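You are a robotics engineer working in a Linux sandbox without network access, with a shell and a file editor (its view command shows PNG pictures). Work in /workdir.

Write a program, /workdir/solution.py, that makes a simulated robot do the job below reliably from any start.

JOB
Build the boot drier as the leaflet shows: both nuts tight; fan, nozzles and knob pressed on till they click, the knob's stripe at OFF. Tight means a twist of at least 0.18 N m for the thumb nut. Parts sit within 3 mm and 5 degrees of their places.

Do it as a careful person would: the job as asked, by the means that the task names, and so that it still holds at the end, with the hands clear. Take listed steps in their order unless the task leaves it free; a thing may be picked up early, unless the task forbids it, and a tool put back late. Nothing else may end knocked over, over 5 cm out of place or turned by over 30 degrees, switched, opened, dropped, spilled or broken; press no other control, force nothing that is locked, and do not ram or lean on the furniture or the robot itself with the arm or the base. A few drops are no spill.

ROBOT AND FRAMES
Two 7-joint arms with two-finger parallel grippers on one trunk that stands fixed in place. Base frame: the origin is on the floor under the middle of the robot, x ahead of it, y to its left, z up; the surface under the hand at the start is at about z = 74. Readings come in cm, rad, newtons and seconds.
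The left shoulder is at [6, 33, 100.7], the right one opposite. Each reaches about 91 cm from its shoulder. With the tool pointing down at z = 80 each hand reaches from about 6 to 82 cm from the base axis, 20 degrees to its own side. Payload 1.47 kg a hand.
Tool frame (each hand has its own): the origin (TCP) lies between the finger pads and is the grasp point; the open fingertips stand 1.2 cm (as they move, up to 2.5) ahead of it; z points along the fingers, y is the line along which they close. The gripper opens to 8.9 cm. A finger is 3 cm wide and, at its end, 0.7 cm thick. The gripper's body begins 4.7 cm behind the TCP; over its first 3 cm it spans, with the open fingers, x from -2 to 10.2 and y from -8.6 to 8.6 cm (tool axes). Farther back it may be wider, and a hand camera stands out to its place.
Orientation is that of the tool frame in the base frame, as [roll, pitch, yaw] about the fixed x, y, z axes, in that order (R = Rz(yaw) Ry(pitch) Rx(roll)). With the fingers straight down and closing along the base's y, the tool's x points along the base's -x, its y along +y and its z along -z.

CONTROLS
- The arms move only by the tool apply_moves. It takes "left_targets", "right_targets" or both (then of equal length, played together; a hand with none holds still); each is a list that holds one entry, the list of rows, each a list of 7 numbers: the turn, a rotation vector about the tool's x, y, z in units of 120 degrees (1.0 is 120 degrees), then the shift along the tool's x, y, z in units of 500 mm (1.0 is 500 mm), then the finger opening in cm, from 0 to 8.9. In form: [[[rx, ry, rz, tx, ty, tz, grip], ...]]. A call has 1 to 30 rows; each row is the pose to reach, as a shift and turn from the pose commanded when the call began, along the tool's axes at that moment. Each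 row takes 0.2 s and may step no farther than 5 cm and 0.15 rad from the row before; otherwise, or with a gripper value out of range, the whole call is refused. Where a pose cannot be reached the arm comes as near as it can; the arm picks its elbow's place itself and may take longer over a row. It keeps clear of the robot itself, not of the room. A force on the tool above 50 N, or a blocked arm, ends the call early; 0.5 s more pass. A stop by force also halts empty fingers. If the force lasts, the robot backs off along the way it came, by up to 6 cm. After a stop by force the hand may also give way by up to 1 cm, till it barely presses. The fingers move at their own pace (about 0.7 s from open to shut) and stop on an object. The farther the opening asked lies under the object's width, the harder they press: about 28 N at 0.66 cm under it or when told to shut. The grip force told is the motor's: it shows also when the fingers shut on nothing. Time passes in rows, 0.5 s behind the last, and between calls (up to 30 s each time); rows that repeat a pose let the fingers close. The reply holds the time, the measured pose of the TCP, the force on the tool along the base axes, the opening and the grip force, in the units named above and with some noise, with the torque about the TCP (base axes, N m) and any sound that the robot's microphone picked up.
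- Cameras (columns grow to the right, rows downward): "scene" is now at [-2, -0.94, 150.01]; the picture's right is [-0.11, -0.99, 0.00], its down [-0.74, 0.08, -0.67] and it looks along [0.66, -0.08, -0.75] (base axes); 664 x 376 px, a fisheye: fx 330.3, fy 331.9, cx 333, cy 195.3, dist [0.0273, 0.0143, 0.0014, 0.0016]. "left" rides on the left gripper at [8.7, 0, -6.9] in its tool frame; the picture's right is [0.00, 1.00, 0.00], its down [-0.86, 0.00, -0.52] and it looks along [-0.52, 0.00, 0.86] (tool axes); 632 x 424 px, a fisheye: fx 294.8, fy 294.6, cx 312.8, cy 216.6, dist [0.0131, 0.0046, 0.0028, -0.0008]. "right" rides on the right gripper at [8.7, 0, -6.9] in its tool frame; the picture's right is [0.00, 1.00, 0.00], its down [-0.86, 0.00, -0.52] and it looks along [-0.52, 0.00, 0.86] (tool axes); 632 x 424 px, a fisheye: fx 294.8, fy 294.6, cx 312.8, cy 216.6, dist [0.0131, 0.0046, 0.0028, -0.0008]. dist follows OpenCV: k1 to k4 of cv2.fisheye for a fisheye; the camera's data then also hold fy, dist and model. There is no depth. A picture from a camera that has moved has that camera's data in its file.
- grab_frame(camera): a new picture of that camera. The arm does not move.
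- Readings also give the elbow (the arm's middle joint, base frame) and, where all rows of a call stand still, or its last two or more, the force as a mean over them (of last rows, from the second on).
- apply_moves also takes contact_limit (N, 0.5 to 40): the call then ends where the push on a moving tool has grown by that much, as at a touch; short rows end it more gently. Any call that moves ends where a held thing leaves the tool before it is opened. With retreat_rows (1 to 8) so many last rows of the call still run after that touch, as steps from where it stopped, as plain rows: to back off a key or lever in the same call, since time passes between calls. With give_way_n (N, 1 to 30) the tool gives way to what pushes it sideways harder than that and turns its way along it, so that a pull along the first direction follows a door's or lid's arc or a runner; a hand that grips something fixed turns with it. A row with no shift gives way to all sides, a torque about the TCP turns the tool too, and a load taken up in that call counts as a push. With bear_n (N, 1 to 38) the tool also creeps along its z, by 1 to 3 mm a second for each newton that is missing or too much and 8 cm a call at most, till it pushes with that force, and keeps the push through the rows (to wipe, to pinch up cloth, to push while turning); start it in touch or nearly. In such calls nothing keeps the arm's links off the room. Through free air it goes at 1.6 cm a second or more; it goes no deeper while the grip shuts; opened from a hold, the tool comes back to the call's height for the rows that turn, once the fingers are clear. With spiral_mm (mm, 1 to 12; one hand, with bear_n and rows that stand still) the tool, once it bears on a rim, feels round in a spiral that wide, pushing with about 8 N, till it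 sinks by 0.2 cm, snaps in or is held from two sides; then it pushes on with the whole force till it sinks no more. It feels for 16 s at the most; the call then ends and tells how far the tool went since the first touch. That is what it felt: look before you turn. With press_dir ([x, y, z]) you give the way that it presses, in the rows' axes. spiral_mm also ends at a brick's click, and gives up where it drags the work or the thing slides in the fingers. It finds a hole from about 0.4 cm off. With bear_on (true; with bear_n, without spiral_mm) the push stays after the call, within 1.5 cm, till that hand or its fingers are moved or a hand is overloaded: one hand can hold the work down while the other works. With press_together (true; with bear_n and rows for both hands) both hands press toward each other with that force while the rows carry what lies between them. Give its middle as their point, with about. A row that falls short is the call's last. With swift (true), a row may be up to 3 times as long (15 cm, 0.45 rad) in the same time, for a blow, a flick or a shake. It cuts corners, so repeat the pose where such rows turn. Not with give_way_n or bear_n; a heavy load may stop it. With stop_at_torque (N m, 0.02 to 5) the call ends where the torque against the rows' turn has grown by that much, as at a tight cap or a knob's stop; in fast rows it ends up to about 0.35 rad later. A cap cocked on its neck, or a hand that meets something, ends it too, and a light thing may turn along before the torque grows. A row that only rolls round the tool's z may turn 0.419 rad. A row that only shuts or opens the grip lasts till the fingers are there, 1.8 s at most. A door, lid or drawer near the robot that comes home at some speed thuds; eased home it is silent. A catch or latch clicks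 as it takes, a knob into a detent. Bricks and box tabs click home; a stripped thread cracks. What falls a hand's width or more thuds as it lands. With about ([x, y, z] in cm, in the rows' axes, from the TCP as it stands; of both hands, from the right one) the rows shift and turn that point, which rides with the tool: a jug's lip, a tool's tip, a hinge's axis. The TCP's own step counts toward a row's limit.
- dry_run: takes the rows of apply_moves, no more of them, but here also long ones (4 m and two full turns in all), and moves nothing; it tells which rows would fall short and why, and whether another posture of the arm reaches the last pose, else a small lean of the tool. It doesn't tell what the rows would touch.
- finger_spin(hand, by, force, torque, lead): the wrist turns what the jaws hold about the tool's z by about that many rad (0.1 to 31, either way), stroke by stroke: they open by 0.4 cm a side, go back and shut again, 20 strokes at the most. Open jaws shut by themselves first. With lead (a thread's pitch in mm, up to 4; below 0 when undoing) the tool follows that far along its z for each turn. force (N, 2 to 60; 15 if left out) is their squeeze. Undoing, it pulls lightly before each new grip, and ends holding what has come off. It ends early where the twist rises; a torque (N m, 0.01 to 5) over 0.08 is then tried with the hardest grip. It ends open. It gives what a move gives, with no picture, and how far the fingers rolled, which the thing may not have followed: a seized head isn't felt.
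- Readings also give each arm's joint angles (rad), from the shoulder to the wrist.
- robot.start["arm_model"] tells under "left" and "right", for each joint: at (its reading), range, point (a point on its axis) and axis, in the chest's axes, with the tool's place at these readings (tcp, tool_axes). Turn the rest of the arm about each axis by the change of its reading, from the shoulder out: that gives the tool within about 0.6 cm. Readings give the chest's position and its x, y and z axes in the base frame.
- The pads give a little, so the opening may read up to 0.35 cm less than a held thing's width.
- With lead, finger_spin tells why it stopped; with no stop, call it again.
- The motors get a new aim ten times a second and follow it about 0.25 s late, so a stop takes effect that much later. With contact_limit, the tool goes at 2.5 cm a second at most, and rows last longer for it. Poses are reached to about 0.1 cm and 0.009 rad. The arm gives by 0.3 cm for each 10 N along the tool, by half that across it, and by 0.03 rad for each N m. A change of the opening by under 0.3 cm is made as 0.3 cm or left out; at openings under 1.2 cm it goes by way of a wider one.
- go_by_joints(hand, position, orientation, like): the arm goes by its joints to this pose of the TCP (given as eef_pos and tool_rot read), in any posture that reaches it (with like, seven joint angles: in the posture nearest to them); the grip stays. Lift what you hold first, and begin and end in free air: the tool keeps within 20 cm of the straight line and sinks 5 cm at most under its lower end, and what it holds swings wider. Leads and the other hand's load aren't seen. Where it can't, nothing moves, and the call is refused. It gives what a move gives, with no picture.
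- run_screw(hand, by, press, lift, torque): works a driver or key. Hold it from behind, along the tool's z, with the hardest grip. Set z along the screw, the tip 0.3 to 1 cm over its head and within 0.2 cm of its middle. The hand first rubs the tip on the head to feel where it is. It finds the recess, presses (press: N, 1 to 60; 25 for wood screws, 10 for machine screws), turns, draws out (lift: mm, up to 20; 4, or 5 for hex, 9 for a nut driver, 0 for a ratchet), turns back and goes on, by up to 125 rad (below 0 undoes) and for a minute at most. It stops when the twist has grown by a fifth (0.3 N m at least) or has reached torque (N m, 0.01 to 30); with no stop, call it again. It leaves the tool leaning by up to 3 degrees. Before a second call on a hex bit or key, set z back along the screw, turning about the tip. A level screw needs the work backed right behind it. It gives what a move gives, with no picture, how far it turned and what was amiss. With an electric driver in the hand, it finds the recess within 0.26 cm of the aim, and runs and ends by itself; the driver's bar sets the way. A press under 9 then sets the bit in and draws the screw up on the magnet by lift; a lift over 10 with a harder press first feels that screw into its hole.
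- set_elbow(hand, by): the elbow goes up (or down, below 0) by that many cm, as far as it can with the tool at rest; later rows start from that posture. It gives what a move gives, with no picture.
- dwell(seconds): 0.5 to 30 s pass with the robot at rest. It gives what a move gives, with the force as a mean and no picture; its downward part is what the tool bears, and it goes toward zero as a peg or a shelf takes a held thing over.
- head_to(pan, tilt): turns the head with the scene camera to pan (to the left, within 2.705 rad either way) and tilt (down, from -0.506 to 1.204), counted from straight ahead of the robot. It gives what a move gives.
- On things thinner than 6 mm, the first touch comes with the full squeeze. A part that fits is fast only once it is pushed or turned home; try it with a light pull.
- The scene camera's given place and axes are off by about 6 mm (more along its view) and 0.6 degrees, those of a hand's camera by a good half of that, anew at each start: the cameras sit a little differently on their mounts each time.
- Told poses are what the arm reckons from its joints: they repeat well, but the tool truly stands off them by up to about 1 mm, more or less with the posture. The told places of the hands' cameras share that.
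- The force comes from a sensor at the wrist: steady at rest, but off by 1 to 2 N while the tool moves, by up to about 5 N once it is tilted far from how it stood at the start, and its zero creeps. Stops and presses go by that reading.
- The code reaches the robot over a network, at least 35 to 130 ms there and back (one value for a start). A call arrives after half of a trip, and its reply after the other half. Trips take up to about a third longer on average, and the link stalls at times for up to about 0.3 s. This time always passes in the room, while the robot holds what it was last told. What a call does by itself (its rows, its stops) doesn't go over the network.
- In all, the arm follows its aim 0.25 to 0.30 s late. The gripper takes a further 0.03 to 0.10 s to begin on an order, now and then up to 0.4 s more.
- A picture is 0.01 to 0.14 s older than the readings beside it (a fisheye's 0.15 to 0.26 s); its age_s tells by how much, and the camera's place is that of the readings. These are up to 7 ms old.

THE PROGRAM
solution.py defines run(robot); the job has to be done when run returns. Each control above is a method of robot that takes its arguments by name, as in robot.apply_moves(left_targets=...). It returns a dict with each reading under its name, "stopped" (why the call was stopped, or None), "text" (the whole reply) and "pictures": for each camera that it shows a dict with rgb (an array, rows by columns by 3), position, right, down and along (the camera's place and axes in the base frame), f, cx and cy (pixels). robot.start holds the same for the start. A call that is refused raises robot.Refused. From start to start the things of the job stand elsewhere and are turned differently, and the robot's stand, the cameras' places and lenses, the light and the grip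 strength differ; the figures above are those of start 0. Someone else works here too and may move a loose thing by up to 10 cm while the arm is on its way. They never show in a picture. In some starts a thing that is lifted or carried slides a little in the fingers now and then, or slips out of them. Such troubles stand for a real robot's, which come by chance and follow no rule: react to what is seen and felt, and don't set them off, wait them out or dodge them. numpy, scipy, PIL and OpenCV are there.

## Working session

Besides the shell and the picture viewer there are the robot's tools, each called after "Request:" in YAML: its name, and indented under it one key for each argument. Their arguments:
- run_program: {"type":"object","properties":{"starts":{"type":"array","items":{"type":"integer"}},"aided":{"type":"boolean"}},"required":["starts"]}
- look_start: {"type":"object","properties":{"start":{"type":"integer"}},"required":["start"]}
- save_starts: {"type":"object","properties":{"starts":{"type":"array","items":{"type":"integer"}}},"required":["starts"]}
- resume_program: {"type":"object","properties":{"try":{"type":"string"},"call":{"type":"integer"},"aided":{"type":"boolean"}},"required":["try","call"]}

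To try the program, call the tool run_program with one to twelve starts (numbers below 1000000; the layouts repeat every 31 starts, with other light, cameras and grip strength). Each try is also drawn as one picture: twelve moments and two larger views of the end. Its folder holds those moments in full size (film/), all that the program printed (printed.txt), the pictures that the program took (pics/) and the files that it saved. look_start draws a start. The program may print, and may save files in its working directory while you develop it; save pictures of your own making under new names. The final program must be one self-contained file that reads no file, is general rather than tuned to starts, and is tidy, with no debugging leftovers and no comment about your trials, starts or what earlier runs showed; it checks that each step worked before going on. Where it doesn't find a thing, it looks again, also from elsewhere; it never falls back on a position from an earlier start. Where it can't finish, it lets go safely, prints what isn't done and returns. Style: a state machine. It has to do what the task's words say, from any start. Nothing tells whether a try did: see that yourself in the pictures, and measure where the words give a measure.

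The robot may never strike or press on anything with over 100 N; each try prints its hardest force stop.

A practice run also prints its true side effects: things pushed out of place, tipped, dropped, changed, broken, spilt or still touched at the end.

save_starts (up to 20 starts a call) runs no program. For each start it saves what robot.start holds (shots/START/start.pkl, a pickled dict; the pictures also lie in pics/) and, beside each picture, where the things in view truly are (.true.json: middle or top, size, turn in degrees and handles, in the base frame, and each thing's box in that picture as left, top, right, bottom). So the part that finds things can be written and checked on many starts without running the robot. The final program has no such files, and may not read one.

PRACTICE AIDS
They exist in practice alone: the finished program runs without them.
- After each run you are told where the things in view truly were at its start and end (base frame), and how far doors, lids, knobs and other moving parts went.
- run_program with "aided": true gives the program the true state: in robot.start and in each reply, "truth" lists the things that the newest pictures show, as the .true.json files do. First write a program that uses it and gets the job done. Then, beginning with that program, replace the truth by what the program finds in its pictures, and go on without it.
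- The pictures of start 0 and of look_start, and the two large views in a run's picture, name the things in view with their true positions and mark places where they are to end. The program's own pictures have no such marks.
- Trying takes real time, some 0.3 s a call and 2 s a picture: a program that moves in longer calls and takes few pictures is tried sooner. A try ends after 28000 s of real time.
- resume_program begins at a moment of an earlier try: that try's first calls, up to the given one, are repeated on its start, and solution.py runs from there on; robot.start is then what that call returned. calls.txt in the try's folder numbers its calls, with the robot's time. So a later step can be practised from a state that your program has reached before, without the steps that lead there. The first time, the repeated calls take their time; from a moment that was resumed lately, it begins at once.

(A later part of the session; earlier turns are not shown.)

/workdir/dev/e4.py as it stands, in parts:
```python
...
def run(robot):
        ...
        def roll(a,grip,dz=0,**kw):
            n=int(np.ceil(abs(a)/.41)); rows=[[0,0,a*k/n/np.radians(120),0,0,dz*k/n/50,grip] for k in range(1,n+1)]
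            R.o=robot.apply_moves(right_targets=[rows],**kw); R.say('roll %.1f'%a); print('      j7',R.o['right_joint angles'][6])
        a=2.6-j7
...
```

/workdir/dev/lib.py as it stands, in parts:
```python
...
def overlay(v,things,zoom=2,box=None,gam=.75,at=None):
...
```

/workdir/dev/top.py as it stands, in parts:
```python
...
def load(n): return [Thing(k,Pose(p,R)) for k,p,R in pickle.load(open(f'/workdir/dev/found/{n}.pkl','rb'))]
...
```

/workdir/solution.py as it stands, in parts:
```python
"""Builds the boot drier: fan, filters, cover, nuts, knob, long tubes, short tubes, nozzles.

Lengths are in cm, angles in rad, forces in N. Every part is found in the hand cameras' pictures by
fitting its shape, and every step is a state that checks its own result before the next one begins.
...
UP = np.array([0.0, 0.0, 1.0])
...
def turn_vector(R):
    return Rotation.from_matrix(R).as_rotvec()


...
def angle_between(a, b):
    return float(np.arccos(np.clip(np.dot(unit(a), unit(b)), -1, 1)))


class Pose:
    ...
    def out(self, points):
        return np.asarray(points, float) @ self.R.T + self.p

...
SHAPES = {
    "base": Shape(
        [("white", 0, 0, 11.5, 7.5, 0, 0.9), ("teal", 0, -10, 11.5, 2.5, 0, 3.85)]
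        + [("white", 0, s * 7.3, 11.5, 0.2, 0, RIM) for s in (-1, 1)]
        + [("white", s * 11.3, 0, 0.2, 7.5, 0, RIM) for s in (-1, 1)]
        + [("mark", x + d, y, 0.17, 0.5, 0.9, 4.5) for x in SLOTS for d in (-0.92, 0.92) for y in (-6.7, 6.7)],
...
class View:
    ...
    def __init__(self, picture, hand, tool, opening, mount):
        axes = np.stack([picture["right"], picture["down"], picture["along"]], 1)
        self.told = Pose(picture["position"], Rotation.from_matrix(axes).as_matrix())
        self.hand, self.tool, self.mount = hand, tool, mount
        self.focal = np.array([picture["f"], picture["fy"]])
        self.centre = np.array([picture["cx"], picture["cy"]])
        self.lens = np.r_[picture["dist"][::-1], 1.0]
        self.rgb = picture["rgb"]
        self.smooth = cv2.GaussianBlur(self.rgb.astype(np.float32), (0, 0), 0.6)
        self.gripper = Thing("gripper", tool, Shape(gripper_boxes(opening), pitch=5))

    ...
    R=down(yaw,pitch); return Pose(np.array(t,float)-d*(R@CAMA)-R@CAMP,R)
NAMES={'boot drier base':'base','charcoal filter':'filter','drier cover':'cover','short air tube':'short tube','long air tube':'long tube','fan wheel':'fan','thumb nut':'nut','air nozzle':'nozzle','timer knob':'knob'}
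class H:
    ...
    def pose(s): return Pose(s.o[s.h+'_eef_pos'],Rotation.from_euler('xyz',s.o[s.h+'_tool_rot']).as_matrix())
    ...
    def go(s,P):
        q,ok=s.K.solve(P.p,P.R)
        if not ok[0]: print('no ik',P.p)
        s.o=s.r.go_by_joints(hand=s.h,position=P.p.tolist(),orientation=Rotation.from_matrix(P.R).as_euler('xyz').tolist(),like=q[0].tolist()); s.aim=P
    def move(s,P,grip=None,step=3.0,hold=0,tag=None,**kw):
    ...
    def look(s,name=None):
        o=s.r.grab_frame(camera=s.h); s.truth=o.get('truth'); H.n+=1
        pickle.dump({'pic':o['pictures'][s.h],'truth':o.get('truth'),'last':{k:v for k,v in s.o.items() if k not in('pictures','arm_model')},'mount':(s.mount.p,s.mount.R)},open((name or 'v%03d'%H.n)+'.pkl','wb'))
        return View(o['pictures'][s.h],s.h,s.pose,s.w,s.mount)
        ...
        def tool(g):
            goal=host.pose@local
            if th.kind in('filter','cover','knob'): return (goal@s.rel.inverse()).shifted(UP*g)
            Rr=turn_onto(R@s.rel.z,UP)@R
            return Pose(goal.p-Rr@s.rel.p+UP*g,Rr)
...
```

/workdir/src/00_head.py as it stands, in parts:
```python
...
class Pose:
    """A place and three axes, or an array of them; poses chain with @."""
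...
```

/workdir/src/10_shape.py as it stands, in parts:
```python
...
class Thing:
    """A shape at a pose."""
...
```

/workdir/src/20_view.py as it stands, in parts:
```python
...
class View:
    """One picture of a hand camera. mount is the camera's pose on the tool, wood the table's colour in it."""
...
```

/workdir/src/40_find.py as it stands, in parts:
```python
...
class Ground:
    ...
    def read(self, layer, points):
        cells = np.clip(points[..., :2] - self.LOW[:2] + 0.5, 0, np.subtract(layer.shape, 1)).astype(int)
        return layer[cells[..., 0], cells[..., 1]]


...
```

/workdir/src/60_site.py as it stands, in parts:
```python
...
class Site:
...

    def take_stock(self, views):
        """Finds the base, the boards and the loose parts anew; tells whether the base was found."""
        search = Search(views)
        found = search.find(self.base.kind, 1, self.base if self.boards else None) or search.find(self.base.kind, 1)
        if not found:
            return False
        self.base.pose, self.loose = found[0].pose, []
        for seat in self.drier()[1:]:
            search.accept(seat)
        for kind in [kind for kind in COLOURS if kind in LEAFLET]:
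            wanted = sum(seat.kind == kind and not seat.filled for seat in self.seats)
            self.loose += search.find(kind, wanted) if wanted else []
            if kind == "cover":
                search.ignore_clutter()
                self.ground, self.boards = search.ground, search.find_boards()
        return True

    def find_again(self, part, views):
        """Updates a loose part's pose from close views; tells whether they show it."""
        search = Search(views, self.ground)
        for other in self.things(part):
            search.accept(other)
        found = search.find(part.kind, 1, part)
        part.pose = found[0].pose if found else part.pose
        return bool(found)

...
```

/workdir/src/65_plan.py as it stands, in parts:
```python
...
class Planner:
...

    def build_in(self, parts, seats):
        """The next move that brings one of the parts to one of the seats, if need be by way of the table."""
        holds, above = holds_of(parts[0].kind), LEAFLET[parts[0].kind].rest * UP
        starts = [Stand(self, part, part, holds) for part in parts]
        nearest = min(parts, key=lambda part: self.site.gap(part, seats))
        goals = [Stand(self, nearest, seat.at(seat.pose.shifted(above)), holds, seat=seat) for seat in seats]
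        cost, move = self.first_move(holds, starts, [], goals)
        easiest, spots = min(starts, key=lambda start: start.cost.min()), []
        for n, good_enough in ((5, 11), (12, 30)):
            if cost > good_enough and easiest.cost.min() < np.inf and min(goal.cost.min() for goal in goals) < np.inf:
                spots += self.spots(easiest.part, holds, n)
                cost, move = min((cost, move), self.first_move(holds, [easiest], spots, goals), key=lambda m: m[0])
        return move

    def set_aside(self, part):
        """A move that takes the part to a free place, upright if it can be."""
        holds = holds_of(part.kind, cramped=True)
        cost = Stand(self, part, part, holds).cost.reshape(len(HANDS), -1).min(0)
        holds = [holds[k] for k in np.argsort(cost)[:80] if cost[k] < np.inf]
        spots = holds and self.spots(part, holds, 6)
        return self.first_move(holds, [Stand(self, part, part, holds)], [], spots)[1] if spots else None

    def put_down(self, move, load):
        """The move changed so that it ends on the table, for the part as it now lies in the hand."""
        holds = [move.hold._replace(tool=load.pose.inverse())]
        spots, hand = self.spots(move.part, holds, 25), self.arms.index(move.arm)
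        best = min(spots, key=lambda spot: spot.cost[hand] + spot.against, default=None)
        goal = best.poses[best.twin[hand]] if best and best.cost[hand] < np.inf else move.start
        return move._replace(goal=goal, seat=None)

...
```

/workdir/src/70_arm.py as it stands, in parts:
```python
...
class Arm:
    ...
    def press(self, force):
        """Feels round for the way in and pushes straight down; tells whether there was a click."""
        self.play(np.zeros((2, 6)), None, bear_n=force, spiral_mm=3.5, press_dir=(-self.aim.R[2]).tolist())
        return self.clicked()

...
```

```bash
cd /workdir && cat > dev/hooks.py <<'E'
# ---- dev hooks
import pickle, time, resource, io, traceback, base64, zlib
np.set_printoptions(precision=2, suppress=True, linewidth=200)
LOGF = None
def log(*a): print(*a, file=LOGF, flush=True)
NAMES={'boot drier base':'base','charcoal filter':'filter','drier cover':'cover','short air tube':'short tube','long air tube':'long tube','fan wheel':'fan','thumb nut':'nut','air nozzle':'nozzle','timer knob':'knob'}
class Spy:
    def __init__(s, robot): s.r=robot; s.n=globals().get('CALL0',0); s.start=robot.start; s.Refused=robot.Refused; s.t=0; s.truth=None
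    def __getattr__(s, name):
        f=getattr(s.r, name)
        def call(**k):
            try: r=f(**k)
            except s.Refused as e:
                log('      REFUSED', name, {a:b for a,b in k.items() if 'targets' not in a}, e); raise
            s.n+=1; s.t=r.get('time', s.t)
            if name=='grab_frame':
                s.truth=r.get('truth'); r['pictures'][k['camera']]['call']=s.n; return r
            h=k.get('hand') or ('left' if 'left_targets' in k else 'right')
            extra={a:b for a,b in r.items() if a in('heard',) or 'since the first' in a}
            opts={a:b for a,b in k.items() if a not in('left_targets','right_targets','hand','position','orientation','like','press_dir')}
            short='short' in r['text'] or 'reach' in r['text']
            log(f"      #{s.n} {s.t:.0f}s {name[:5]} {h[0]} {opts or ''} p{np.array(r[h+'_eef_pos'])} F{np.array(r[h+'_contact_force'])} w{r[h+'_gripper_width']}", extra or '', r['stopped'] or '',
                [l for l in r['text'].split('\n') if 'short' in l or 'reach' in l or 'rolled' in l or 'slid' in l] or '')
            r.pop('truth',None)
            return r
        return call
class P(pickle.Pickler):
    def persistent_id(s,o):
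        if isinstance(o,Spy): return ('robot',0)
        if isinstance(o,Shape):
            for k,v in SHAPES.items():
                if v is o: return ('shape',k)
        if isinstance(o,type) and globals().get(o.__name__) is o: return ('class',o.__name__)
class U(pickle.Unpickler):
    def persistent_load(s,p): return SPY if p[0]=='robot' else SHAPES[p[1]] if p[0]=='shape' else globals()[p[1]]
def dump(name,o):
    b=io.BytesIO(); P(b).dump(o); open(name,'wb').write(zlib.compress(b.getvalue()))
def undump(b): return U(io.BytesIO(zlib.decompress(b))).load()
def deg(v): return np.degrees(v)
def told(thing):
    s=f"{thing.kind} {thing.middle} tilt {deg(angle_between(thing.pose.z,UP)):.1f} yaw {deg(thing.pose.yaw):.1f}"
    kind=thing.kind.replace('covered ','')
    T=[t for t in SPY.truth or [] if NAMES.get(t['name'])==kind]
    if T:
        c=thing.pose.out((0,-2.5,0)) if kind=='base' else thing.middle
        t=min(T,key=lambda t:np.linalg.norm(np.array(t['centre'])-c)); e=c-np.array(t['centre'])
        s+=f" | err {e[:2] if kind=='base' else e} true tilt {t['tilt']} yaw {t['yaw']}"
    return s
_shot=Arm.shot
def shot(s):
    r=_shot(s); dump(f'v{SPY.n:04d}.pk',dict(pic={k:v for k,v in r[0].items() if k!='rgb'},tool=r[1],opening=r[2],hand=s.hand,camera=s.camera,truth=SPY.truth,load=s.load)); return r
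Arm.shot=shot
SUP=[]; _fit=fit
def fit(*a,**k):
    r=_fit(*a,**k); SUP.append(round(r,2)); return r
def wrap(cls,name,after,before=None):
    f=getattr(cls,name)
    def g(s,*a,**k):
        SUP.clear(); t=time.process_time(); b=before(s,*a) if before else None
        try: r=f(s,*a,**k)
        except Snag as e: log('   ',name,'SNAG',e,SUP[-5:]); raise
        log('   ',name,f'[{time.process_time()-t:.1f}s]',after(s,r,b,*a)); return r
    g.__name__=name; setattr(cls,name,g)
def dmove(m):
    if m is None: return 'NONE'
    a,b=[deg(angle_between((p@m.hold.tool).z,-UP)) for p in(m.start,m.goal)]
    return f"{m.part.kind} {m.arm.hand} tool tilt {a:.0f}/{b:.0f} from {m.start.p} to {m.goal.p} {'SEAT' if m.seat else 'spot tilt %.0f'%deg(angle_between(m.goal.z,UP))} width {m.hold.width} open {m.hold.opening:.1f} holdcost {m.hold.cost:.1f} hold p {m.hold.tool.p}"
wrap(Site,'take_stock',lambda s,r,b,v:f'{r}\n'+'\n'.join('        '+told(t) for t in [s.base]+s.loose))
wrap(Site,'find_again',lambda s,r,b,p,v:f'{r} moved {p.middle-b} '+told(p),lambda s,p,v:p.middle)
for n in('build_in','set_aside','slide','put_down'): wrap(Planner,n,lambda s,r,b,*a:dmove(r))
exec(HOOKS2)
_run=run
def run(robot):
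    global LOGF,SPY,Job
    LOGF=open('log.txt','w'); SPY=Spy(robot); t0=time.time(); J=Job
    def wrap_state(name):
        f=getattr(J,name)
        def g(s):
            if name!='choose': log(f'== {name} #{SPY.n} {SPY.t:.0f}s cpu {time.process_time():.0f} wall {time.time()-t0:.0f}')
            for arm in s.arms: arm.reply={k:v for k,v in arm.reply.items() if k not in('pictures','truth')}
            dump(f's{SPY.n:04d}_{name}.pk',s)
            if STOP(s,name): raise StopIteration
            try: return f(s)
            except Snag as e: log('!! SNAG',e); raise
        g.__name__=name; setattr(J,name,g)
    for name in STATES: wrap_state(name)
    if RESUME:
        job=undump(base64.b64decode(RESUME[1]))
        for arm in job.arms: arm.reply=robot.start
        first=getattr(job,RESUME[0]); choose=job.choose
        def once(): del job.choose; return first()
        job.choose=once; Job=lambda robot:job
    try: _run(SPY)
    except StopIteration: pass
    except Exception: log(traceback.format_exc()); print(traceback.format_exc()[-700:])
    print(f'sim {SPY.t:.0f}s calls {SPY.n} cpu {time.process_time():.0f} wall {time.time()-t0:.0f} rss {resource.getrusage(0).ru_maxrss/1024:.0f}MB')
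E
cat > dev/hooks2.py <<'E'
STATES='choose survey inspect pick carry insert set_down release verify tighten recover finish'.split()
wrap(Job,'confirm',lambda s,r,b,v,t,o:f'{r} sup {SUP} moved {t.middle-b} '+told(t),lambda s,v,t,o:t.middle)
def dload(s,r,b,v):
    d=s.arm.load.pose.R@b.pose.R.T
    return f'sup {SUP[0]} best {max(SUP)} shift {s.arm.load.middle-b.middle} turn {deg(turn_vector(d))} '+told(r)
wrap(Job,'refit_load',dload,lambda s,v:s.arm.load.at(s.arm.load.pose))
wrap(Job,'refit_seat',lambda s,r,b,*a:f'sup {SUP} goal {r.p} moved {r.p-s.goal.p}')
wrap(Job,'seen_height',lambda s,r,b,seat,*a:f'{r:.2f} sup {SUP} '+told(seat))
wrap(Job,'height',lambda s,r,b:f'{r:.2f}')
E
cat > dev/build.py <<'E'
"""build.py final | dev [stop-expr] [resume.pk]"""
import glob,sys,base64,os,re
src='\n\n\n'.join(open(f).read().strip('\n') for f in sorted(glob.glob('/workdir/src/*.py')))+'\n'
if sys.argv[1]=='dev':
    stop=sys.argv[2] if len(sys.argv)>2 and sys.argv[2] else 'False'; res=None; call=0
    if len(sys.argv)>3:
        m=re.match(r's(\d+)_(\w+)\.pk',os.path.basename(sys.argv[3])); call=int(m[1]); res=(m[2],base64.b64encode(open(sys.argv[3],'rb').read()).decode())
    src='import os\nos.environ["OMP_NUM_THREADS"]=os.environ["OPENBLAS_NUM_THREADS"]="1"\n'+src+f"\n\nSTOP=lambda job,name:{stop}\nCALL0={call}\nRESUME={res!r}\nHOOKS2={open('/workdir/dev/hooks2.py').read()!r}\n"+open('/workdir/dev/hooks.py').read()
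open('/workdir/solution.py','w').write(src); compile(src,'solution.py','exec'); print(len(src.split('\n')),'lines')
E
python3 dev/build.py dev "job.snags>3" && python3 -c "
import solution" && echo ok
```

```text
1811 lines
ok
```

Request:
run_program:
  starts: [5,9]
  aided: true

```text
start 5: the program ran to its end; ended at 1938 s after 1226 calls; force stops 0; side effects: none; picture: runs/013_start5/film.png
truly, at the start (base frame, cm): boot drier base middle [53.9, 1.4, 77.8], turned -92.0 degrees; charcoal filter middle [52.5, 35.0, 77.1], turned 0.0 degrees; charcoal filter middle [46.0, 35.0, 77.1], turned 0.0 degrees; drier cover middle [65.0, 31.0, 77.1], turned -90.0 degrees; short air tube middle [62.0, -18.5, 80.0], turned -90.0 degrees; long air tube middle [69.0, -18.5, 82.5], turned -90.0 degrees; short air tube middle [69.2, -43.3, 79.1], turned -64.0 degrees; long air tube middle [69.0, -25.5, 82.5], turned -90.0 degrees; fan wheel middle [49.4, 20.5, 76.6], turned 133.0 degrees; thumb nut middle [59.6, -43.8, 74.7], turned 178.0 degrees; thumb nut middle [54.3, -31.1, 75.6], turned 53.0 degrees; air nozzle middle [56.5, -18.5, 76.7], turned 83.0 degrees; air nozzle middle [49.3, -17.7, 76.7], turned 25.0 degrees; air nozzle middle [53.0, -25.0, 77.3], turned -90.0 degrees; air nozzle middle [46.0, -25.0, 77.3], turned -90.0 degrees; timer knob middle [48.9, -31.4, 75.9], turned 148.0 degrees
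truly, at the end (base frame, cm): boot drier base middle [53.9, 1.4, 77.8], turned -92.0 degrees; charcoal filter middle [52.5, 35.0, 77.1], turned 0.0 degrees; charcoal filter middle [46.0, 35.0, 77.1], turned 0.0 degrees; drier cover middle [65.0, 31.0, 77.1], turned -90.0 degrees; short air tube middle [62.0, -18.5, 80.0], turned -90.0 degrees; long air tube middle [69.0, -18.5, 82.5], turned -90.0 degrees; short air tube middle [69.2, -43.3, 79.1], turned -64.0 degrees; long air tube middle [69.0, -25.5, 82.5], turned -90.0 degrees; fan wheel middle [49.4, 20.5, 76.6], turned 133.0 degrees; thumb nut middle [59.6, -43.8, 74.7], turned 178.0 degrees; thumb nut middle [54.3, -31.1, 75.6], turned 53.0 degrees; air nozzle middle [56.5, -18.5, 76.7], turned 83.0 degrees; air nozzle middle [49.3, -17.7, 76.7], turned 25.0 degrees; air nozzle middle [53.0, -25.0, 77.3], turned -90.0 degrees; air nozzle middle [46.0, -25.0, 77.3], turned -90.0 degrees; timer knob middle [48.9, -31.4, 75.9], turned 148.0 degrees
Not done: 1 x fan, 2 x filter, 1 x cover, 2 x nut, 1 x knob, 2 x long tube, 2 x short tube, 4 x nozzle
sim 1938s calls 1226 cpu 403 wall 4253 rss 206MB

start 9: the program ran to its end; ended at 131 s after 65 calls; force stops 0; side effects: airer fan is still touched; picture: runs/013_start9/film.png
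truly, at the start (base frame, cm): boot drier base middle [53.1, 1.6, 77.8], turned -91.0 degrees; charcoal filter middle [47.5, 35.0, 77.1], turned 0.0 degrees; charcoal filter middle [37.0, 29.8, 77.1], turned 0.0 degrees; drier cover middle [60.0, 31.0, 77.1], turned -90.0 degrees; short air tube middle [57.0, -18.5, 80.0], turned -90.0 degrees; long air tube middle [64.0, -18.5, 82.5], turned -90.0 degrees; short air tube middle [63.0, -36.1, 80.0], turned -159.0 degrees; long air tube middle [64.0, -25.5, 82.5], turned -90.0 degrees; fan wheel middle [44.0, 22.7, 76.6], turned -90.0 degrees; thumb nut middle [57.0, -43.6, 74.7], turned -32.0 degrees; thumb nut middle [46.7, -31.2, 75.6], turned -15.0 degrees; air nozzle middle [48.0, -18.0, 77.3], turned -90.0 degrees; air nozzle middle [38.1, -14.2, 76.7], turned -20.0 degrees; air nozzle middle [51.8, -27.2, 76.7], turned -1.0 degrees; air nozzle middle [41.0, -25.0, 77.3], turned -90.0 degrees; timer knob middle [50.3, -36.3, 75.9], turned 24.0 degrees
truly, at the end (base frame, cm): boot drier base middle [53.1, 1.6, 77.8], turned -91.0 degrees; charcoal filter middle [47.5, 35.0, 77.1], turned 0.0 degrees; charcoal filter middle [37.0, 29.8, 77.1], turned 0.0 degrees; drier cover middle [60.0, 31.0, 77.1], turned -90.0 degrees; short air tube middle [57.0, -18.5, 80.0], turned -90.0 degrees; long air tube middle [64.0, -18.5, 82.5], turned -90.0 degrees; short air tube middle [63.0, -36.1, 80.0], turned -159.0 degrees; long air tube middle [64.0, -25.5, 82.5], turned -90.0 degrees; fan wheel middle [48.5, 55.8, 89.6], turned -161.0 degrees; thumb nut middle [57.0, -43.6, 74.7], turned -32.0 degrees; thumb nut middle [46.7, -31.2, 75.6], turned -15.0 degrees; air nozzle middle [48.0, -18.0, 77.3], turned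 -90.0 degrees; air nozzle middle [38.1, -14.2, 76.7], turned -20.0 degrees; air nozzle middle [51.8, -27.2, 76.7], turned -1.0 degrees; air nozzle middle [41.0, -25.0, 77.3], turned -90.0 degrees; timer knob middle [50.3, -36.3, 75.9], turned 24.0 degrees
Snag in carry: the left arm stopped: stopped in row 2 (left hand): the force on the tool changed by as much as was asked; the commanded pose now lies on the row's line, as far along as the tool got
Snag in carry: the left arm stopped: stopped in row 1 (left hand): the force on the tool changed by as much as was asked; the commanded pose now lies on the row's line, as far along as the tool got
Snag in carry: it found no way there; nothing moved
Snag in carry: it found no way there; nothing moved
sim 131s calls 63 cpu 68 wall 365 rss 207MB
```

```bash
cd /workdir; head -130 runs/013_start5/log.txt | cut -c1-260
```

```text
== survey #0 0s cpu 1 wall 0
      #1 3s go_by r  p[ 37.97 -45.97 109.96] F[-0.2  0.2 -0.1] w8.88   
      #2 7s go_by l  p[ 40.43   4.92 107.11] F[-1.1 -0.1 -0.2] w8.88   
      #4 9s go_by l  p[ 63.27   4.32 107.06] F[-1.  -0.4 -0.4] w8.88   
      #6 12s go_by l  p[ 65.12  24.37 107.07] F[-1.1 -0.4 -0.7] w8.88   
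      #8 14s go_by l  p[ 40.14  24.69 107.06] F[-1.  -0.7 -0.4] w8.88   
      #10 17s go_by l  p[ 63.03  45.31 107.06] F[-1.2 -0.8 -0.8] w8.88   
      #12 20s go_by l  p[ 40.22  45.06 107.13] F[-1.3 -0.9 -0.8] w8.88   
      #14 22s go_by l  p[ 37.99  46.   109.95] F[ 0.1 -0.3  0. ] w8.88   
      #15 25s go_by r  p[ 40.42  -4.85 107.04] F[-0.2 -0.2 -0.2] w8.88   
      #17 26s go_by r  p[ 63.3   -4.34 107.04] F[-0.4 -0.1 -0.3] w8.88   
      #19 28s go_by r  p[ 65.05 -24.5  107.08] F[-0.4 -0.3 -0.1] w8.88   
      #21 30s go_by r  p[ 40.11 -24.65 107.06] F[ 0.2 -0.1  0. ] w8.88   
      #23 33s go_by r  p[ 63.04 -45.31 107.02] F[-0.3  0.2 -0.4] w8.88   
      #25 36s go_by r  p[ 40.26 -45.03 107.05] F[ 0.1 -0.1  0. ] w8.88   
    take_stock [38.4s] True
        base [53.89  1.38 77.8 ] tilt 0.0 yaw -91.7 | err [-0.01 -0.02] true tilt 0 yaw -92.0
        cover [65.15 31.   77.15] tilt 0.0 yaw -90.1 | err [ 0.15 -0.    0.05] true tilt 0 yaw -90.0
        long tube [ 68.99 -25.37  82.5 ] tilt 0.0 yaw -44.6 | err [-0.01  0.13  0.  ] true tilt 0 yaw -90.0
        long tube [ 69.01 -18.44  82.5 ] tilt 0.0 yaw 24.1 | err [0.01 0.06 0.  ] true tilt 0 yaw -90.0
        fan [49.51 20.48 76.6 ] tilt 0.0 yaw 173.2 | err [ 0.11 -0.02  0.  ] true tilt 0 yaw 133.0
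        filter [52.57 34.95 77.13] tilt 0.0 yaw -0.0 | err [ 0.07 -0.05  0.03] true tilt 0 yaw 0.0
        filter [46.08 34.95 77.13] tilt 0.0 yaw 0.1 | err [ 0.08 -0.05  0.03] true tilt 0 yaw 0.0
        nozzle [ 56.58 -18.46  76.7 ] tilt 90.0 yaw -6.3 | err [ 0.08  0.04 -0.  ] true tilt 90 yaw 83.0
        nozzle [ 46.08 -24.96  77.3 ] tilt 0.0 yaw 156.1 | err [0.08 0.04 0.  ] true tilt 0 yaw -90.0
        nozzle [ 49.4  -17.66  76.7 ] tilt 90.0 yaw -63.2 | err [ 0.1   0.04 -0.  ] true tilt 90 yaw 25.0
        nozzle [ 53.02 -24.92  77.3 ] tilt 0.0 yaw -73.3 | err [0.02 0.08 0.  ] true tilt 0 yaw -90.0
        short tube [ 69.24 -43.12  79.1 ] tilt 0.0 yaw 109.9 | err [0.04 0.18 0.  ] true tilt 0 yaw -64.0
        short tube [ 62.01 -18.41  80.  ] tilt 0.0 yaw -45.2 | err [0.01 0.09 0.  ] true tilt 0 yaw -90.0
        nut [ 54.31 -30.94  75.65] tilt 0.0 yaw -80.8 | err [0.01 0.16 0.05] true tilt 0 yaw 53.0
        nut [ 59.73 -43.6   74.75] tilt 0.0 yaw 57.2 | err [0.13 0.2  0.05] true tilt 0 yaw 178.0
        knob [ 48.95 -31.3   75.91] tilt 0.0 yaw 149.9 | err [0.05 0.1  0.01] true tilt 0 yaw 148.0
    slide [0.1s] NONE
== inspect #26 36s cpu 41 wall 143
      #27 68s go_by r  p[ 58.22 -20.3  104.93] F[-0.4 -0.2 -0.3] w8.88   
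      #28 70s go_by r  p[52.17 15.94 88.02] F[-0.4  0.1 -0.3] w8.88   
      #30 74s go_by r  p[49.99 21.33 89.14] F[-0.5  0.2 -0.3] w8.88   
    find_again [2.5s] True moved [-0.25  0.11 -0.  ] fan [49.26 20.59 76.6 ] tilt 0.0 yaw -124.7 | err [-0.14  0.09  0.  ] true tilt 0 yaw 133.0
    build_in [0.5s] fan left tool tilt 0/0 from [49.26 20.59 74.9 ] to [56.39  1.31 75.8 ] SEAT width 1.78 open 3.0 holdcost 0.0 hold p [-0.   0.   4.5]
== pick #31 74s cpu 44 wall 204
      #32 79s apply l  p[ 37.96  45.99 109.98] F[-0.1  0.   0.1] w2.97   
      #33 81s go_by r  p[ 58.71 -19.07 104.46] F[-0.3  0.2 -0.3] w8.88   
      #34 84s go_by r  p[ 38.05 -45.96 110.04] F[ 0.1  0.  -0.3] w8.88   
      #35 86s go_by l  p[49.34 20.63 84.97] F[-0.1 -0.2  0. ] w2.97   
    confirm [0.1s] False sup [0.31] moved [0. 0. 0.] fan [49.26 20.59 76.6 ] tilt 0.0 yaw 160.3 | err [-0.14  0.09  0.  ] true tilt 0 yaw 133.0
== inspect #36 86s cpu 45 wall 225
      #37 88s apply l  p[49.22 20.61 84.92] F[ 0.  -0.3  0.2] w8.88   
      #38 90s go_by l  p[53.78 23.15 88.01] F[0.5 0.2 0.5] w8.88   
      #40 94s go_by l  p[49.27 19.56 89.1 ] F[-0.1  0.1  0.2] w8.88   
    find_again [1.7s] True moved [ 0.16 -0.08  0.  ] fan [49.43 20.51 76.6 ] tilt 0.0 yaw -131.7 | err [0.03 0.01 0.  ] true tilt 0 yaw 133.0
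    build_in [0.4s] fan left tool tilt 0/0 from [49.43 20.51 74.9 ] to [56.39  1.31 75.8 ] SEAT width 1.78 open 3.0 holdcost 0.0 hold p [-0.   0.   4.5]
== pick #41 94s cpu 47 wall 248
      #42 97s apply l  p[49.28 19.56 89.09] F[0.  0.  0.3] w2.97   
      #43 100s go_by l  p[49.48 20.54 84.91] F[-0.1 -0.3  0.1] w2.97   
    confirm [0.0s] False sup [0.31] moved [0. 0. 0.] fan [49.43 20.51 76.6 ] tilt 0.0 yaw 153.3 | err [0.03 0.01 0.  ] true tilt 0 yaw 133.0
== inspect #44 100s cpu 47 wall 261
      #45 101s apply l  p[49.46 20.54 84.91] F[-0.2 -0.1  0.2] w8.88   
      #46 103s go_by l  p[53.91 23.09 87.97] F[0.5 0.1 0.9] w8.88   
      #48 106s go_by l  p[49.41 19.5  89.16] F[-0.2  0.3  0.4] w8.88   
    find_again [1.8s] True moved [-0.02 -0.02  0.  ] fan [49.41 20.49 76.6 ] tilt 0.0 yaw -131.7 | err [ 0.01 -0.01  0.  ] true tilt 0 yaw 133.0
    build_in [0.4s] fan left tool tilt 0/0 from [49.41 20.49 74.9 ] to [56.39  1.31 75.8 ] SEAT width 1.78 open 3.0 holdcost 0.0 hold p [-0.   0.   4.5]
== pick #49 106s cpu 50 wall 277
      #50 110s apply l  p[49.44 19.53 89.11] F[-0.1  0.1  0.3] w2.97   
      #51 112s go_by l  p[49.34 20.46 84.84] F[-0.2 -0.3 -0.1] w2.97   
    confirm [0.1s] False sup [0.29] moved [0. 0. 0.] fan [49.41 20.49 76.6 ] tilt 0.0 yaw 153.3 | err [ 0.01 -0.01  0.  ] true tilt 0 yaw 133.0
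== inspect #52 112s cpu 50 wall 286
      #53 114s apply l  p[49.41 20.47 84.89] F[-0.2 -0.3  0. ] w8.85   
      #54 116s go_by l  p[53.96 23.12 87.98] F[0.6 0.  0.5] w8.85   
      #56 119s go_by l  p[49.39 19.51 89.15] F[-0.1  0.3  0.5] w8.85   
    find_again [2.4s] True moved [0.04 0.03 0.  ] fan [49.45 20.52 76.6 ] tilt 0.0 yaw -149.8 | err [0.05 0.02 0.  ] true tilt 0 yaw 133.0
    build_in [0.6s] fan left tool tilt 0/0 from [49.45 20.52 74.9 ] to [56.39  1.31 75.8 ] SEAT width 1.78 open 3.0 holdcost 0.0 hold p [-0.   0.   4.5]
== pick #57 119s cpu 54 wall 304
      #58 123s apply l  p[49.38 19.52 89.1 ] F[0.2 0.3 0.3] w3.0   
      #59 126s go_by l  p[49.47 20.48 84.9 ] F[-0.4 -0.2  0.2] w3.0   
    confirm [0.1s] False sup [0.27] moved [0. 0. 0.] fan [49.45 20.52 76.6 ] tilt 0.0 yaw 150.2 | err [0.05 0.02 0.  ] true tilt 0 yaw 133.0
== inspect #60 126s cpu 54 wall 315
      #61 127s apply l  p[49.48 20.5  84.93] F[-0.1 -0.1  0.1] w8.88   
      #62 129s go_by l  p[54.01 23.14 88.02] F[0.6 0.2 0.3] w8.88   
      #64 133s go_by l  p[49.4  19.51 89.08] F[0.1 0.3 0.4] w8.88   
    find_again [1.9s] True moved [-0.03  0.01 -0.  ] fan [49.42 20.53 76.6 ] tilt 0.0 yaw -125.6 | err [0.02 0.03 0.  ] true tilt 0 yaw 133.0
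    build_in [0.4s] fan left tool tilt 0/0 from [49.42 20.53 74.9 ] to [56.39  1.31 75.8 ] SEAT width 1.78 open 3.0 holdcost 0.0 hold p [-0.   0.   4.5]
== pick #65 133s cpu 57 wall 334
      #66 136s apply l  p[49.42 19.51 89.09] F[0.1 0.3 0.4] w2.97   
      #67 139s go_by l  p[49.46 20.5  84.89] F[-0.2 -0.1  0.1] w2.97   
    confirm [0.1s] False sup [0.29] moved [0. 0. 0.] fan [49.42 20.53 76.6 ] tilt 0.0 yaw 159.4 | err [0.02 0.03 0.  ] true tilt 0 yaw 133.0
== inspect #68 139s cpu 57 wall 345
      #69 141s apply l  p[49.46 20.52 84.9 ] F[-0.2 -0.1  0.1] w8.85   
      #70 142s go_by l  p[53.94 23.17 87.98] F[0.3 0.1 0.5] w8.85   
      #72 146s go_by l  p[49.4  19.58 89.11] F[0.  0.4 0.7] w8.85   
    find_again [3.0s] True moved [ 0.01 -0.04 -0.  ] fan [49.42 20.49 76.6 ] tilt 0.0 yaw -41.1 | err [ 0.02 -0.01  0.  ] true tilt 0 yaw 133.0
    build_in [0.6s] fan left tool tilt 0/0 from [49.42 20.49 74.9 ] to [56.39  1.31 75.8 ] SEAT width 1.78 open 3.0 holdcost 0.0 hold p [-0.   0.   4.5]
== pick #73 146s cpu 61 wall 364
      #74 151s apply l  p[49.41 19.59 89.12] F[0.  0.3 0.7] w2.91   
      #75 153s go_by l  p[49.39 20.47 84.91] F[0.  0.2 0.2] w2.91   
    confirm [0.1s] False sup [0.29] moved [0. 0. 0.] fan [49.42 20.49 76.6 ] tilt 0.0 yaw 153.9 | err [ 0.02 -0.01  0.  ] true tilt 0 yaw 133.0
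== inspect #76 153s cpu 61 wall 376
      #77 155s apply l  p[49.39 20.47 84.93] F[0.  0.  0.3] w8.88   
      #78 157s go_by l  p[53.95 23.06 88.05] F[0.6 0.2 0.8] w8.88   
      #80 160s go_by l  p[49.39 19.48 89.1 ] F[0.2 0.5 0.5] w8.88   
    find_again [2.9s] True moved [0.01 0.02 0.  ] fan [49.44 20.51 76.6 ] tilt 0.0 yaw -41.1 | err [0.04 0.01 0.  ] true tilt 0 yaw 133.0
    build_in [0.7s] fan left tool tilt 0/0 from [49.43 20.51 74.9 ] to [56.39  1.31 75.8 ] SEAT width 1.78 open 3.0 holdcost 0.0 hold p [-0.   0.   4.5]
== pick #81 160s cpu 65 wall 394
      #82 165s apply l  p[49.42 19.5  89.09] F[0.2 0.4 0.5] w3.05   
      #83 167s go_by l  p[49.45 20.52 84.91] F[0.5 0.  0.4] w3.05   
    confirm [0.0s] False sup [0.31] moved [0. 0. 0.] fan [49.43 20.51 76.6 ] tilt 0.0 yaw 153.9 | err [0.03 0.01 0.  ] true tilt 0 yaw 133.0
== inspect #84 167s cpu 66 wall 405
      #85 169s apply l  p[49.45 20.51 84.88] F[0.1 0.2 0.1] w8.88   
      #86 171s go_by l  p[53.93 23.15 88.02] F[0.4 0.2 0.9] w8.88   
      #88 174s go_by l  p[49.41 19.47 89.12] F[0.3 0.4 0.6] w8.88   
    find_again [2.7s] True moved [0.01 0.   0.  ] fan [49.44 20.51 76.6 ] tilt 0.0 yaw -41.1 | err [0.04 0.01 0.  ] true tilt 0 yaw 133.0
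    build_in [0.7s] fan left tool tilt 0/0 from [49.44 20.51 74.9 ] to [56.39  1.31 75.8 ] SEAT width 1.78 open 3.0 holdcost 0.0 hold p [-0.   0.   4.5]
== pick #89 174s cpu 69 wall 425
      #90 179s apply l  p[49.42 19.48 89.11] F[0.2 0.4 0.7] w2.97   
      #91 182s go_by l  p[49.45 20.53 84.9 ] F[-0.1  0.   0.2] w2.97   
    confirm [0.1s] False sup [0.31] moved [0. 0. 0.] fan [49.44 20.51 76.6 ] tilt 0.0 yaw 153.9 | err [0.04 0.01 0.  ] true tilt 0 yaw 133.0
== inspect #92 182s cpu 70 wall 438
      #93 183s apply l  p[49.43 20.51 84.89] F[-0.1 -0.1  0. ] w8.85   
      #94 185s go_by l  p[53.99 23.14 88.01] F[0.1 0.2 0.6] w8.85   
      #96 188s go_by l  p[49.42 19.55 89.08] F[0.1 0.4 0.6] w8.85   
    find_again [1.7s] True moved [ 0.02 -0.03 -0.  ] fan [49.46 20.48 76.6 ] tilt 0.0 yaw -41.1 | err [ 0.06 -0.02  0.  ] true tilt 0 yaw 133.0
    build_in [0.4s] fan left tool tilt 0/0 from [49.46 20.48 74.9 ] to [56.39  1.31 75.8 ] SEAT width 1.78 open 3.0 holdcost 0.0 hold p [-0.   0.   4.5]
== pick #97 188s cpu 72 wall 455
      #98 192s apply l  p[49.42 19.55 89.07] F[0.  0.4 0.7] w2.91   
      #99 194s go_by l  p[49.43 20.48 84.9 ] F[-0.1 -0.1 -0.1] w2.91   
    confirm [0.1s] False sup [0.29] moved [0. 0. 0.] fan [49.46 20.48 76.6 ] tilt 0.0 yaw 153.9 | err [ 0.06 -0.02  0.  ] true tilt 0 yaw 133.0
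== inspect #100 194s cpu 72 wall 466
      #101 196s apply l  p[49.43 20.48 84.92] F[-0.1 -0.2  0.1] w8.88   
      #102 198s go_by l  p[54.01 23.05 88.03] F[0.4 0.2 0.6] w8.88   
      #104 201s go_by l  p[49.42 19.5  89.03] F[0.1 0.4 0.4] w8.88   
    find_again [2.0s] True moved [-0.05  0.05 -0.  ] fan [49.41 20.53 76.6 ] tilt 0.0 yaw -39.8 | err [0.01 0.03 0.  ] true tilt 0 yaw 133.0
```

```bash
cd /workdir && grep -v "go_by" runs/013_start9/log.txt | cut -c1-330 | tail -90
```

```text
== survey #0 0s cpu 1 wall 0
    take_stock [43.0s] True
        base [53.17  1.59 77.8 ] tilt 0.0 yaw -90.9 | err [ 0.07 -0.01] true tilt 0 yaw -91.0
        cover [60.04 31.01 77.15] tilt 0.0 yaw -90.1 | err [0.04 0.01 0.05] true tilt 0 yaw -90.0
        long tube [ 64.11 -18.57  82.5 ] tilt 0.0 yaw -43.9 | err [ 0.11 -0.07  0.  ] true tilt 0 yaw -90.0
        long tube [ 64.08 -25.52  82.5 ] tilt 0.0 yaw -37.5 | err [ 0.08 -0.02  0.  ] true tilt 0 yaw -90.0
        fan [44.06 22.67 76.6 ] tilt 0.0 yaw -125.3 | err [ 0.06 -0.03  0.  ] true tilt 0 yaw -90.0
        filter [47.58 35.01 77.13] tilt 0.0 yaw 180.0 | err [0.08 0.01 0.03] true tilt 0 yaw 0.0
        filter [37.1  29.86 77.13] tilt 0.0 yaw -0.4 | err [0.1  0.06 0.03] true tilt 0 yaw 0.0
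        nozzle [ 41.07 -25.06  77.3 ] tilt 0.0 yaw 114.9 | err [ 0.07 -0.06  0.  ] true tilt 0 yaw -90.0
        nozzle [ 48.09 -18.01  77.3 ] tilt 0.0 yaw 112.1 | err [ 0.09 -0.01  0.  ] true tilt 0 yaw -90.0
        nozzle [ 38.17 -14.27  76.7 ] tilt 90.0 yaw -20.6 | err [ 0.07 -0.07 -0.  ] true tilt 90 yaw -20.0
        nozzle [90.56 64.73 76.23] tilt 63.0 yaw -0.8 | err [42.56 82.73 -1.07] true tilt 0 yaw -90.0
        short tube [ 63.21 -36.19  80.  ] tilt 0.0 yaw 170.0 | err [ 0.21 -0.09  0.  ] true tilt 0 yaw -159.0
        short tube [ 57.09 -18.53  80.  ] tilt 0.0 yaw -100.2 | err [ 0.09 -0.03  0.  ] true tilt 0 yaw -90.0
        nut [ 57.15 -43.79  74.75] tilt 0.0 yaw -105.5 | err [ 0.15 -0.19  0.05] true tilt 0 yaw -32.0
        nut [ 46.84 -31.28  75.65] tilt 0.0 yaw -72.8 | err [ 0.14 -0.08  0.05] true tilt 0 yaw -15.0
        knob [ 50.47 -36.35  75.91] tilt 0.0 yaw 27.2 | err [ 0.17 -0.05  0.01] true tilt 0 yaw 24.0
    slide [0.1s] NONE
== inspect #26 35s cpu 46 wall 144
    find_again [2.5s] True moved [ 0.  0. -0.] fan [44.06 22.67 76.6 ] tilt 0.0 yaw -23.6 | err [ 0.06 -0.03  0.  ] true tilt 0 yaw -90.0
    build_in [0.5s] fan left tool tilt 0/0 from [44.05 22.67 74.9 ] to [55.67  1.55 75.8 ] SEAT width 1.78 open 3.0 holdcost 0.0 hold p [-0.   0.   4.5]
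== pick #31 70s cpu 49 wall 195
      #32 75s apply l  p[46.76 18.11 88.02] F[ 0.3  0.3 -0.2] w2.97   
    confirm [0.1s] False sup [0.35] moved [0. 0. 0.] fan [44.05 22.67 76.6 ] tilt 0.0 yaw -173.6 | err [ 0.05 -0.03  0.  ] true tilt 0 yaw -90.0
== inspect #34 76s cpu 49 wall 207
      #35 78s apply l  p[44.11 22.7  84.88] F[0.3 0.2 0. ] w8.84   
    find_again [2.0s] True moved [-0.04 -0.02  0.  ] fan [44.02 22.65 76.6 ] tilt 0.0 yaw -31.1 | err [ 0.02 -0.05  0.  ] true tilt 0 yaw -90.0
    build_in [0.7s] fan left tool tilt 0/0 from [44.02 22.65 74.9 ] to [55.67  1.55 75.8 ] SEAT width 1.78 open 3.0 holdcost 0.0 hold p [-0.   0.   4.5]
== pick #39 82s cpu 53 wall 222
      #40 86s apply l  p[46.71 18.13 88.02] F[0.5 0.3 0. ] w2.9   
    confirm [0.1s] True sup [0.36] moved [ 0.61  0.18 -0.01] fan [44.63 22.84 76.59] tilt 0.0 yaw -166.1 | err [ 0.63  0.14 -0.01] true tilt 0 yaw -90.0
      #43 91s apply l {'contact_limit': 6} p[44.61 22.77 79.39] F[ 0.2  0.4 -0.2] w2.9   
      #44 92s apply l  p[44.75 22.83 79.41] F[0.2 0.2 0.5] w1.75   
      #45 94s apply l {'contact_limit': 15} p[44.67 22.83 82.42] F[ 0.4  0.2 -0.3] w1.75   
== carry #45 94s cpu 53 wall 250
      #46 95s apply l  p[44.71 22.8  86.46] F[ 0.6  0.2 -0.2] w1.75   
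      #48 101s apply l {'contact_limit': 8} p[55.74  1.47 83.72] F[ 0.6  0.1 -0.1] w1.75   
    refit_load [0.9s] sup 0.21 best 0.41 shift [ 0.01  0.03 -0.06] turn [ -0.02 -30.79  -0.01] fan [55.68  1.55 80.96] tilt 30.6 yaw 134.1 | err [ 0.38 -0.45  0.06] true tilt 0 yaw -150.0
    confirm [0.1s] True sup [0.68] moved [-0.13 -0.03 -0.01] base [53.03  1.57 77.79] tilt 0.0 yaw -91.1 | err [-0.07 -0.03] true tilt 0 yaw -91.0
    refit_seat [0.1s] sup [0.68] goal [55.53  1.52 75.79] moved [-0.13 -0.03 -0.01]
      #50 104s apply l {'contact_limit': 6} p[54.6   2.47 81.58] F[ 0.6  0.  -0.2] w1.72   
    refit_load [1.2s] sup 0.41 best 0.46 shift [0.05 0.01 0.01] turn [-0.01 -0.16 -0.  ] fan [55.54  1.48 79.17] tilt 0.3 yaw 133.9 | err [ 0.34 -0.42  0.37] true tilt 31 yaw -149.0
    confirm [0.1s] True sup [0.73] moved [ 0.02 -0.   -0.03] base [53.05  1.57 77.77] tilt 0.1 yaw -91.1 | err [-0.05 -0.03] true tilt 0 yaw -91.0
    refit_seat [0.1s] sup [0.73] goal [55.55  1.52 75.77] moved [ 0.02  0.   -0.02]
      #52 106s apply l {'contact_limit': 6} p[54.6   2.46 81.57] F[ 0.8  0.4 -0.2] w1.72  stopped in row 2 (left hand): the force on the tool changed by as much as was asked; the commanded pose now lies on the row's line, as far along as the tool got 
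!! SNAG the left arm stopped: stopped in row 2 (left hand): the force on the tool changed by as much as was asked; the commanded pose now lies on the row's line, as far along as the tool got
== recover #52 106s cpu 56 wall 286
      #53 108s apply l {'contact_limit': 15} p[54.62  2.44 83.57] F[ 0.3  0.1 -0.7] w1.72   
    put_down [1.9s] fan left tool tilt 0/0 from [44.02 22.65 74.9 ] to [49. 55. 74.] spot tilt 0 width 1.78 open 3.0 holdcost 0.0 hold p [-0.   0.   4.5]
== carry #53 108s cpu 58 wall 291
      #54 112s apply l  p[49.92  5.43 91.63] F[ 0.6  0.  -0.4] w1.72   
      #56 117s apply l {'contact_limit': 8} p[48.33 56.2  81.39] F[ 0.7  0.2 -0.1] w1.72   
    refit_load [0.8s] sup 0.35 best 0.42 shift [-0.03 -0.01 -0.02] turn [ 0.   -0.17  0.  ] fan [49.03 55.06 78.99] tilt 0.2 yaw 121.4 | err [ 0.33 -0.44  0.39] true tilt 31 yaw -161.0
      #58 119s apply l {'contact_limit': 6} p[48.36 56.14 80.15] F[ 0.7  0.1 -0.1] w1.72  stopped in row 1 (left hand): the force on the tool changed by as much as was asked; the commanded pose now lies on the row's line, as far along as the tool got 
!! SNAG the left arm stopped: stopped in row 1 (left hand): the force on the tool changed by as much as was asked; the commanded pose now lies on the row's line, as far along as the tool got
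== recover #58 119s cpu 59 wall 324
      #59 121s apply l {'contact_limit': 15} p[48.31 56.19 82.18] F[ 0.4  0.2 -0.3] w1.72   
    put_down [2.1s] fan left tool tilt 0/0 from [44.02 22.65 74.9 ] to [50. 55. 74.] spot tilt 0 width 1.78 open 3.0 holdcost 0.0 hold p [-0.   0.   4.5]
== carry #59 121s cpu 61 wall 331
      #60 124s apply l  p[48.22 56.27 86.25] F[ 0.3  0.1 -0.5] w1.72   
== recover #60 124s cpu 61 wall 341
      #61 126s apply l {'contact_limit': 15} p[48.15 56.33 88.3 ] F[ 0.4  0.  -0.3] w1.72   
    put_down [2.5s] fan left tool tilt 0/0 from [44.02 22.65 74.9 ] to [55. 55. 74.] spot tilt 0 width 1.78 open 3.0 holdcost 0.0 hold p [-0.   0.   4.5]
== carry #61 126s cpu 64 wall 347
      #62 130s apply l  p[48.13 56.42 90.37] F[ 0.4  0.4 -0.3] w1.72   
== recover #62 130s cpu 64 wall 357
      #63 131s apply l {'contact_limit': 15} p[48.12 56.47 92.43] F[ 0.5  0.4 -0.5] w1.72   
    put_down [3.8s] fan left tool tilt 0/0 from [44.02 22.65 74.9 ] to [49. 55. 74.] spot tilt 0 width 1.78 open 3.0 holdcost 0.0 hold p [-0.   0.   4.5]
== carry #63 131s cpu 68 wall 365
```

```bash
cd /workdir && ls runs/013_start9/pics | head -50 | tr '\n' ' '; cat >> dev/lib.py <<'E'
import io,zlib
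class _U(pickle.Unpickler):
    def persistent_load(s,p): return None if p[0]=='robot' else SHAPES[p[1]] if p[0]=='shape' else globals()[p[1]]
def undump(f): return _U(io.BytesIO(zlib.decompress(open(f,'rb').read()))).load()
def rundir(r): return r if '/' in r else glob.glob(f'/workdir/runs/{r}')[0]
def loadview(r,n):
    r=rundir(r); d=undump(f'{r}/v{n:04d}.pk'); f=glob.glob(f"{r}/pics/{n:03d}_{d['hand']}.png")[0]
    pic={**d['pic'],'rgb':cv2.imread(f)[...,::-1].copy()}
    v=View(pic,d['tool'],d['opening'],*d['camera']); v.d=d; v.pic=pic; return v
def loadstate(r,n):
    """the last state saved at or before call n"""
    fs=[f for f in glob.glob(rundir(r)+'/s0*.pk')+glob.glob(rundir(r)+'/s1*.pk') if int(os.path.basename(f)[1:5])<=n]
    return undump(max(fs,key=lambda f:(int(os.path.basename(f)[1:5]),'choose' not in f)))
def tile(ims,cols,name='a'):
    h,w=max(i.shape[0] for i in ims),max(i.shape[1] for i in ims); rows=-(-len(ims)//cols); o=np.zeros((rows*h,cols*w,3),np.uint8)
    for k,i in enumerate(ims): o[k//cols*h:k//cols*h+i.shape[0],k%cols*w:k%cols*w+i.shape[1]]=i
    cv2.imwrite(f'/workdir/pics/{name}.png',o)
E
cat > /tmp/a.py <<'E'
exec(open('/workdir/dev/lib.py').read())
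ims=[]
for r,n,p in(('013_start5',36,(49.4,20.5,74.9)),('013_start9',42,(44.0,22.7,74.9))):
    v=loadview(r,n); f=Thing('fan',Pose(p)); ims+= [overlay(v,[f],2.5,(700,600))]
v=loadview('013_start9',49); ims+=[overlay(v,[v.d['load'].at(v.tool@v.d['load'].pose)],1.6,(700,600))]
v=loadview('013_start9',57); ims+=[overlay(v,[v.d['load'].at(v.tool@v.d['load'].pose)],1.6,(700,600))]
tile(ims,2)
E
python3 /tmp/a.py
```

```text
000_left.json 000_left.png 000_right.json 000_right.png 000_scene.json 000_scene.png 004_left.json 004_left.png 006_left.json 006_left.png 008_left.json 008_left.png 011_left.json 011_left.png 013_left.json 013_left.png 016_left.json 016_left.png 019_right.json 019_right.png 022_right.json 022_right.png 024_right.json 024_right.png 026_right.json 026_right.png 029_right.json 029_right.png 031_right.json 031_right.png 035_left.json 035_left.png 037_left.json 037_left.png 041_left.json 041_left.png 044_left.json 044_left.png 047_left.json 047_left.png 051_left.json 051_left.png 060_left.json 060_left.png 063_left.json 063_left.png 070_left.json 070_left.png Traceback (most recent call last):
  File "/tmp/a.py", line 4, in <module>
    v=loadview(r,n); f=Thing('fan',Pose(p)); ims+= [overlay(v,[f],2.5,(700,600))]
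  File "<string>", line 32, in loadview
IndexError: list index out of range
```

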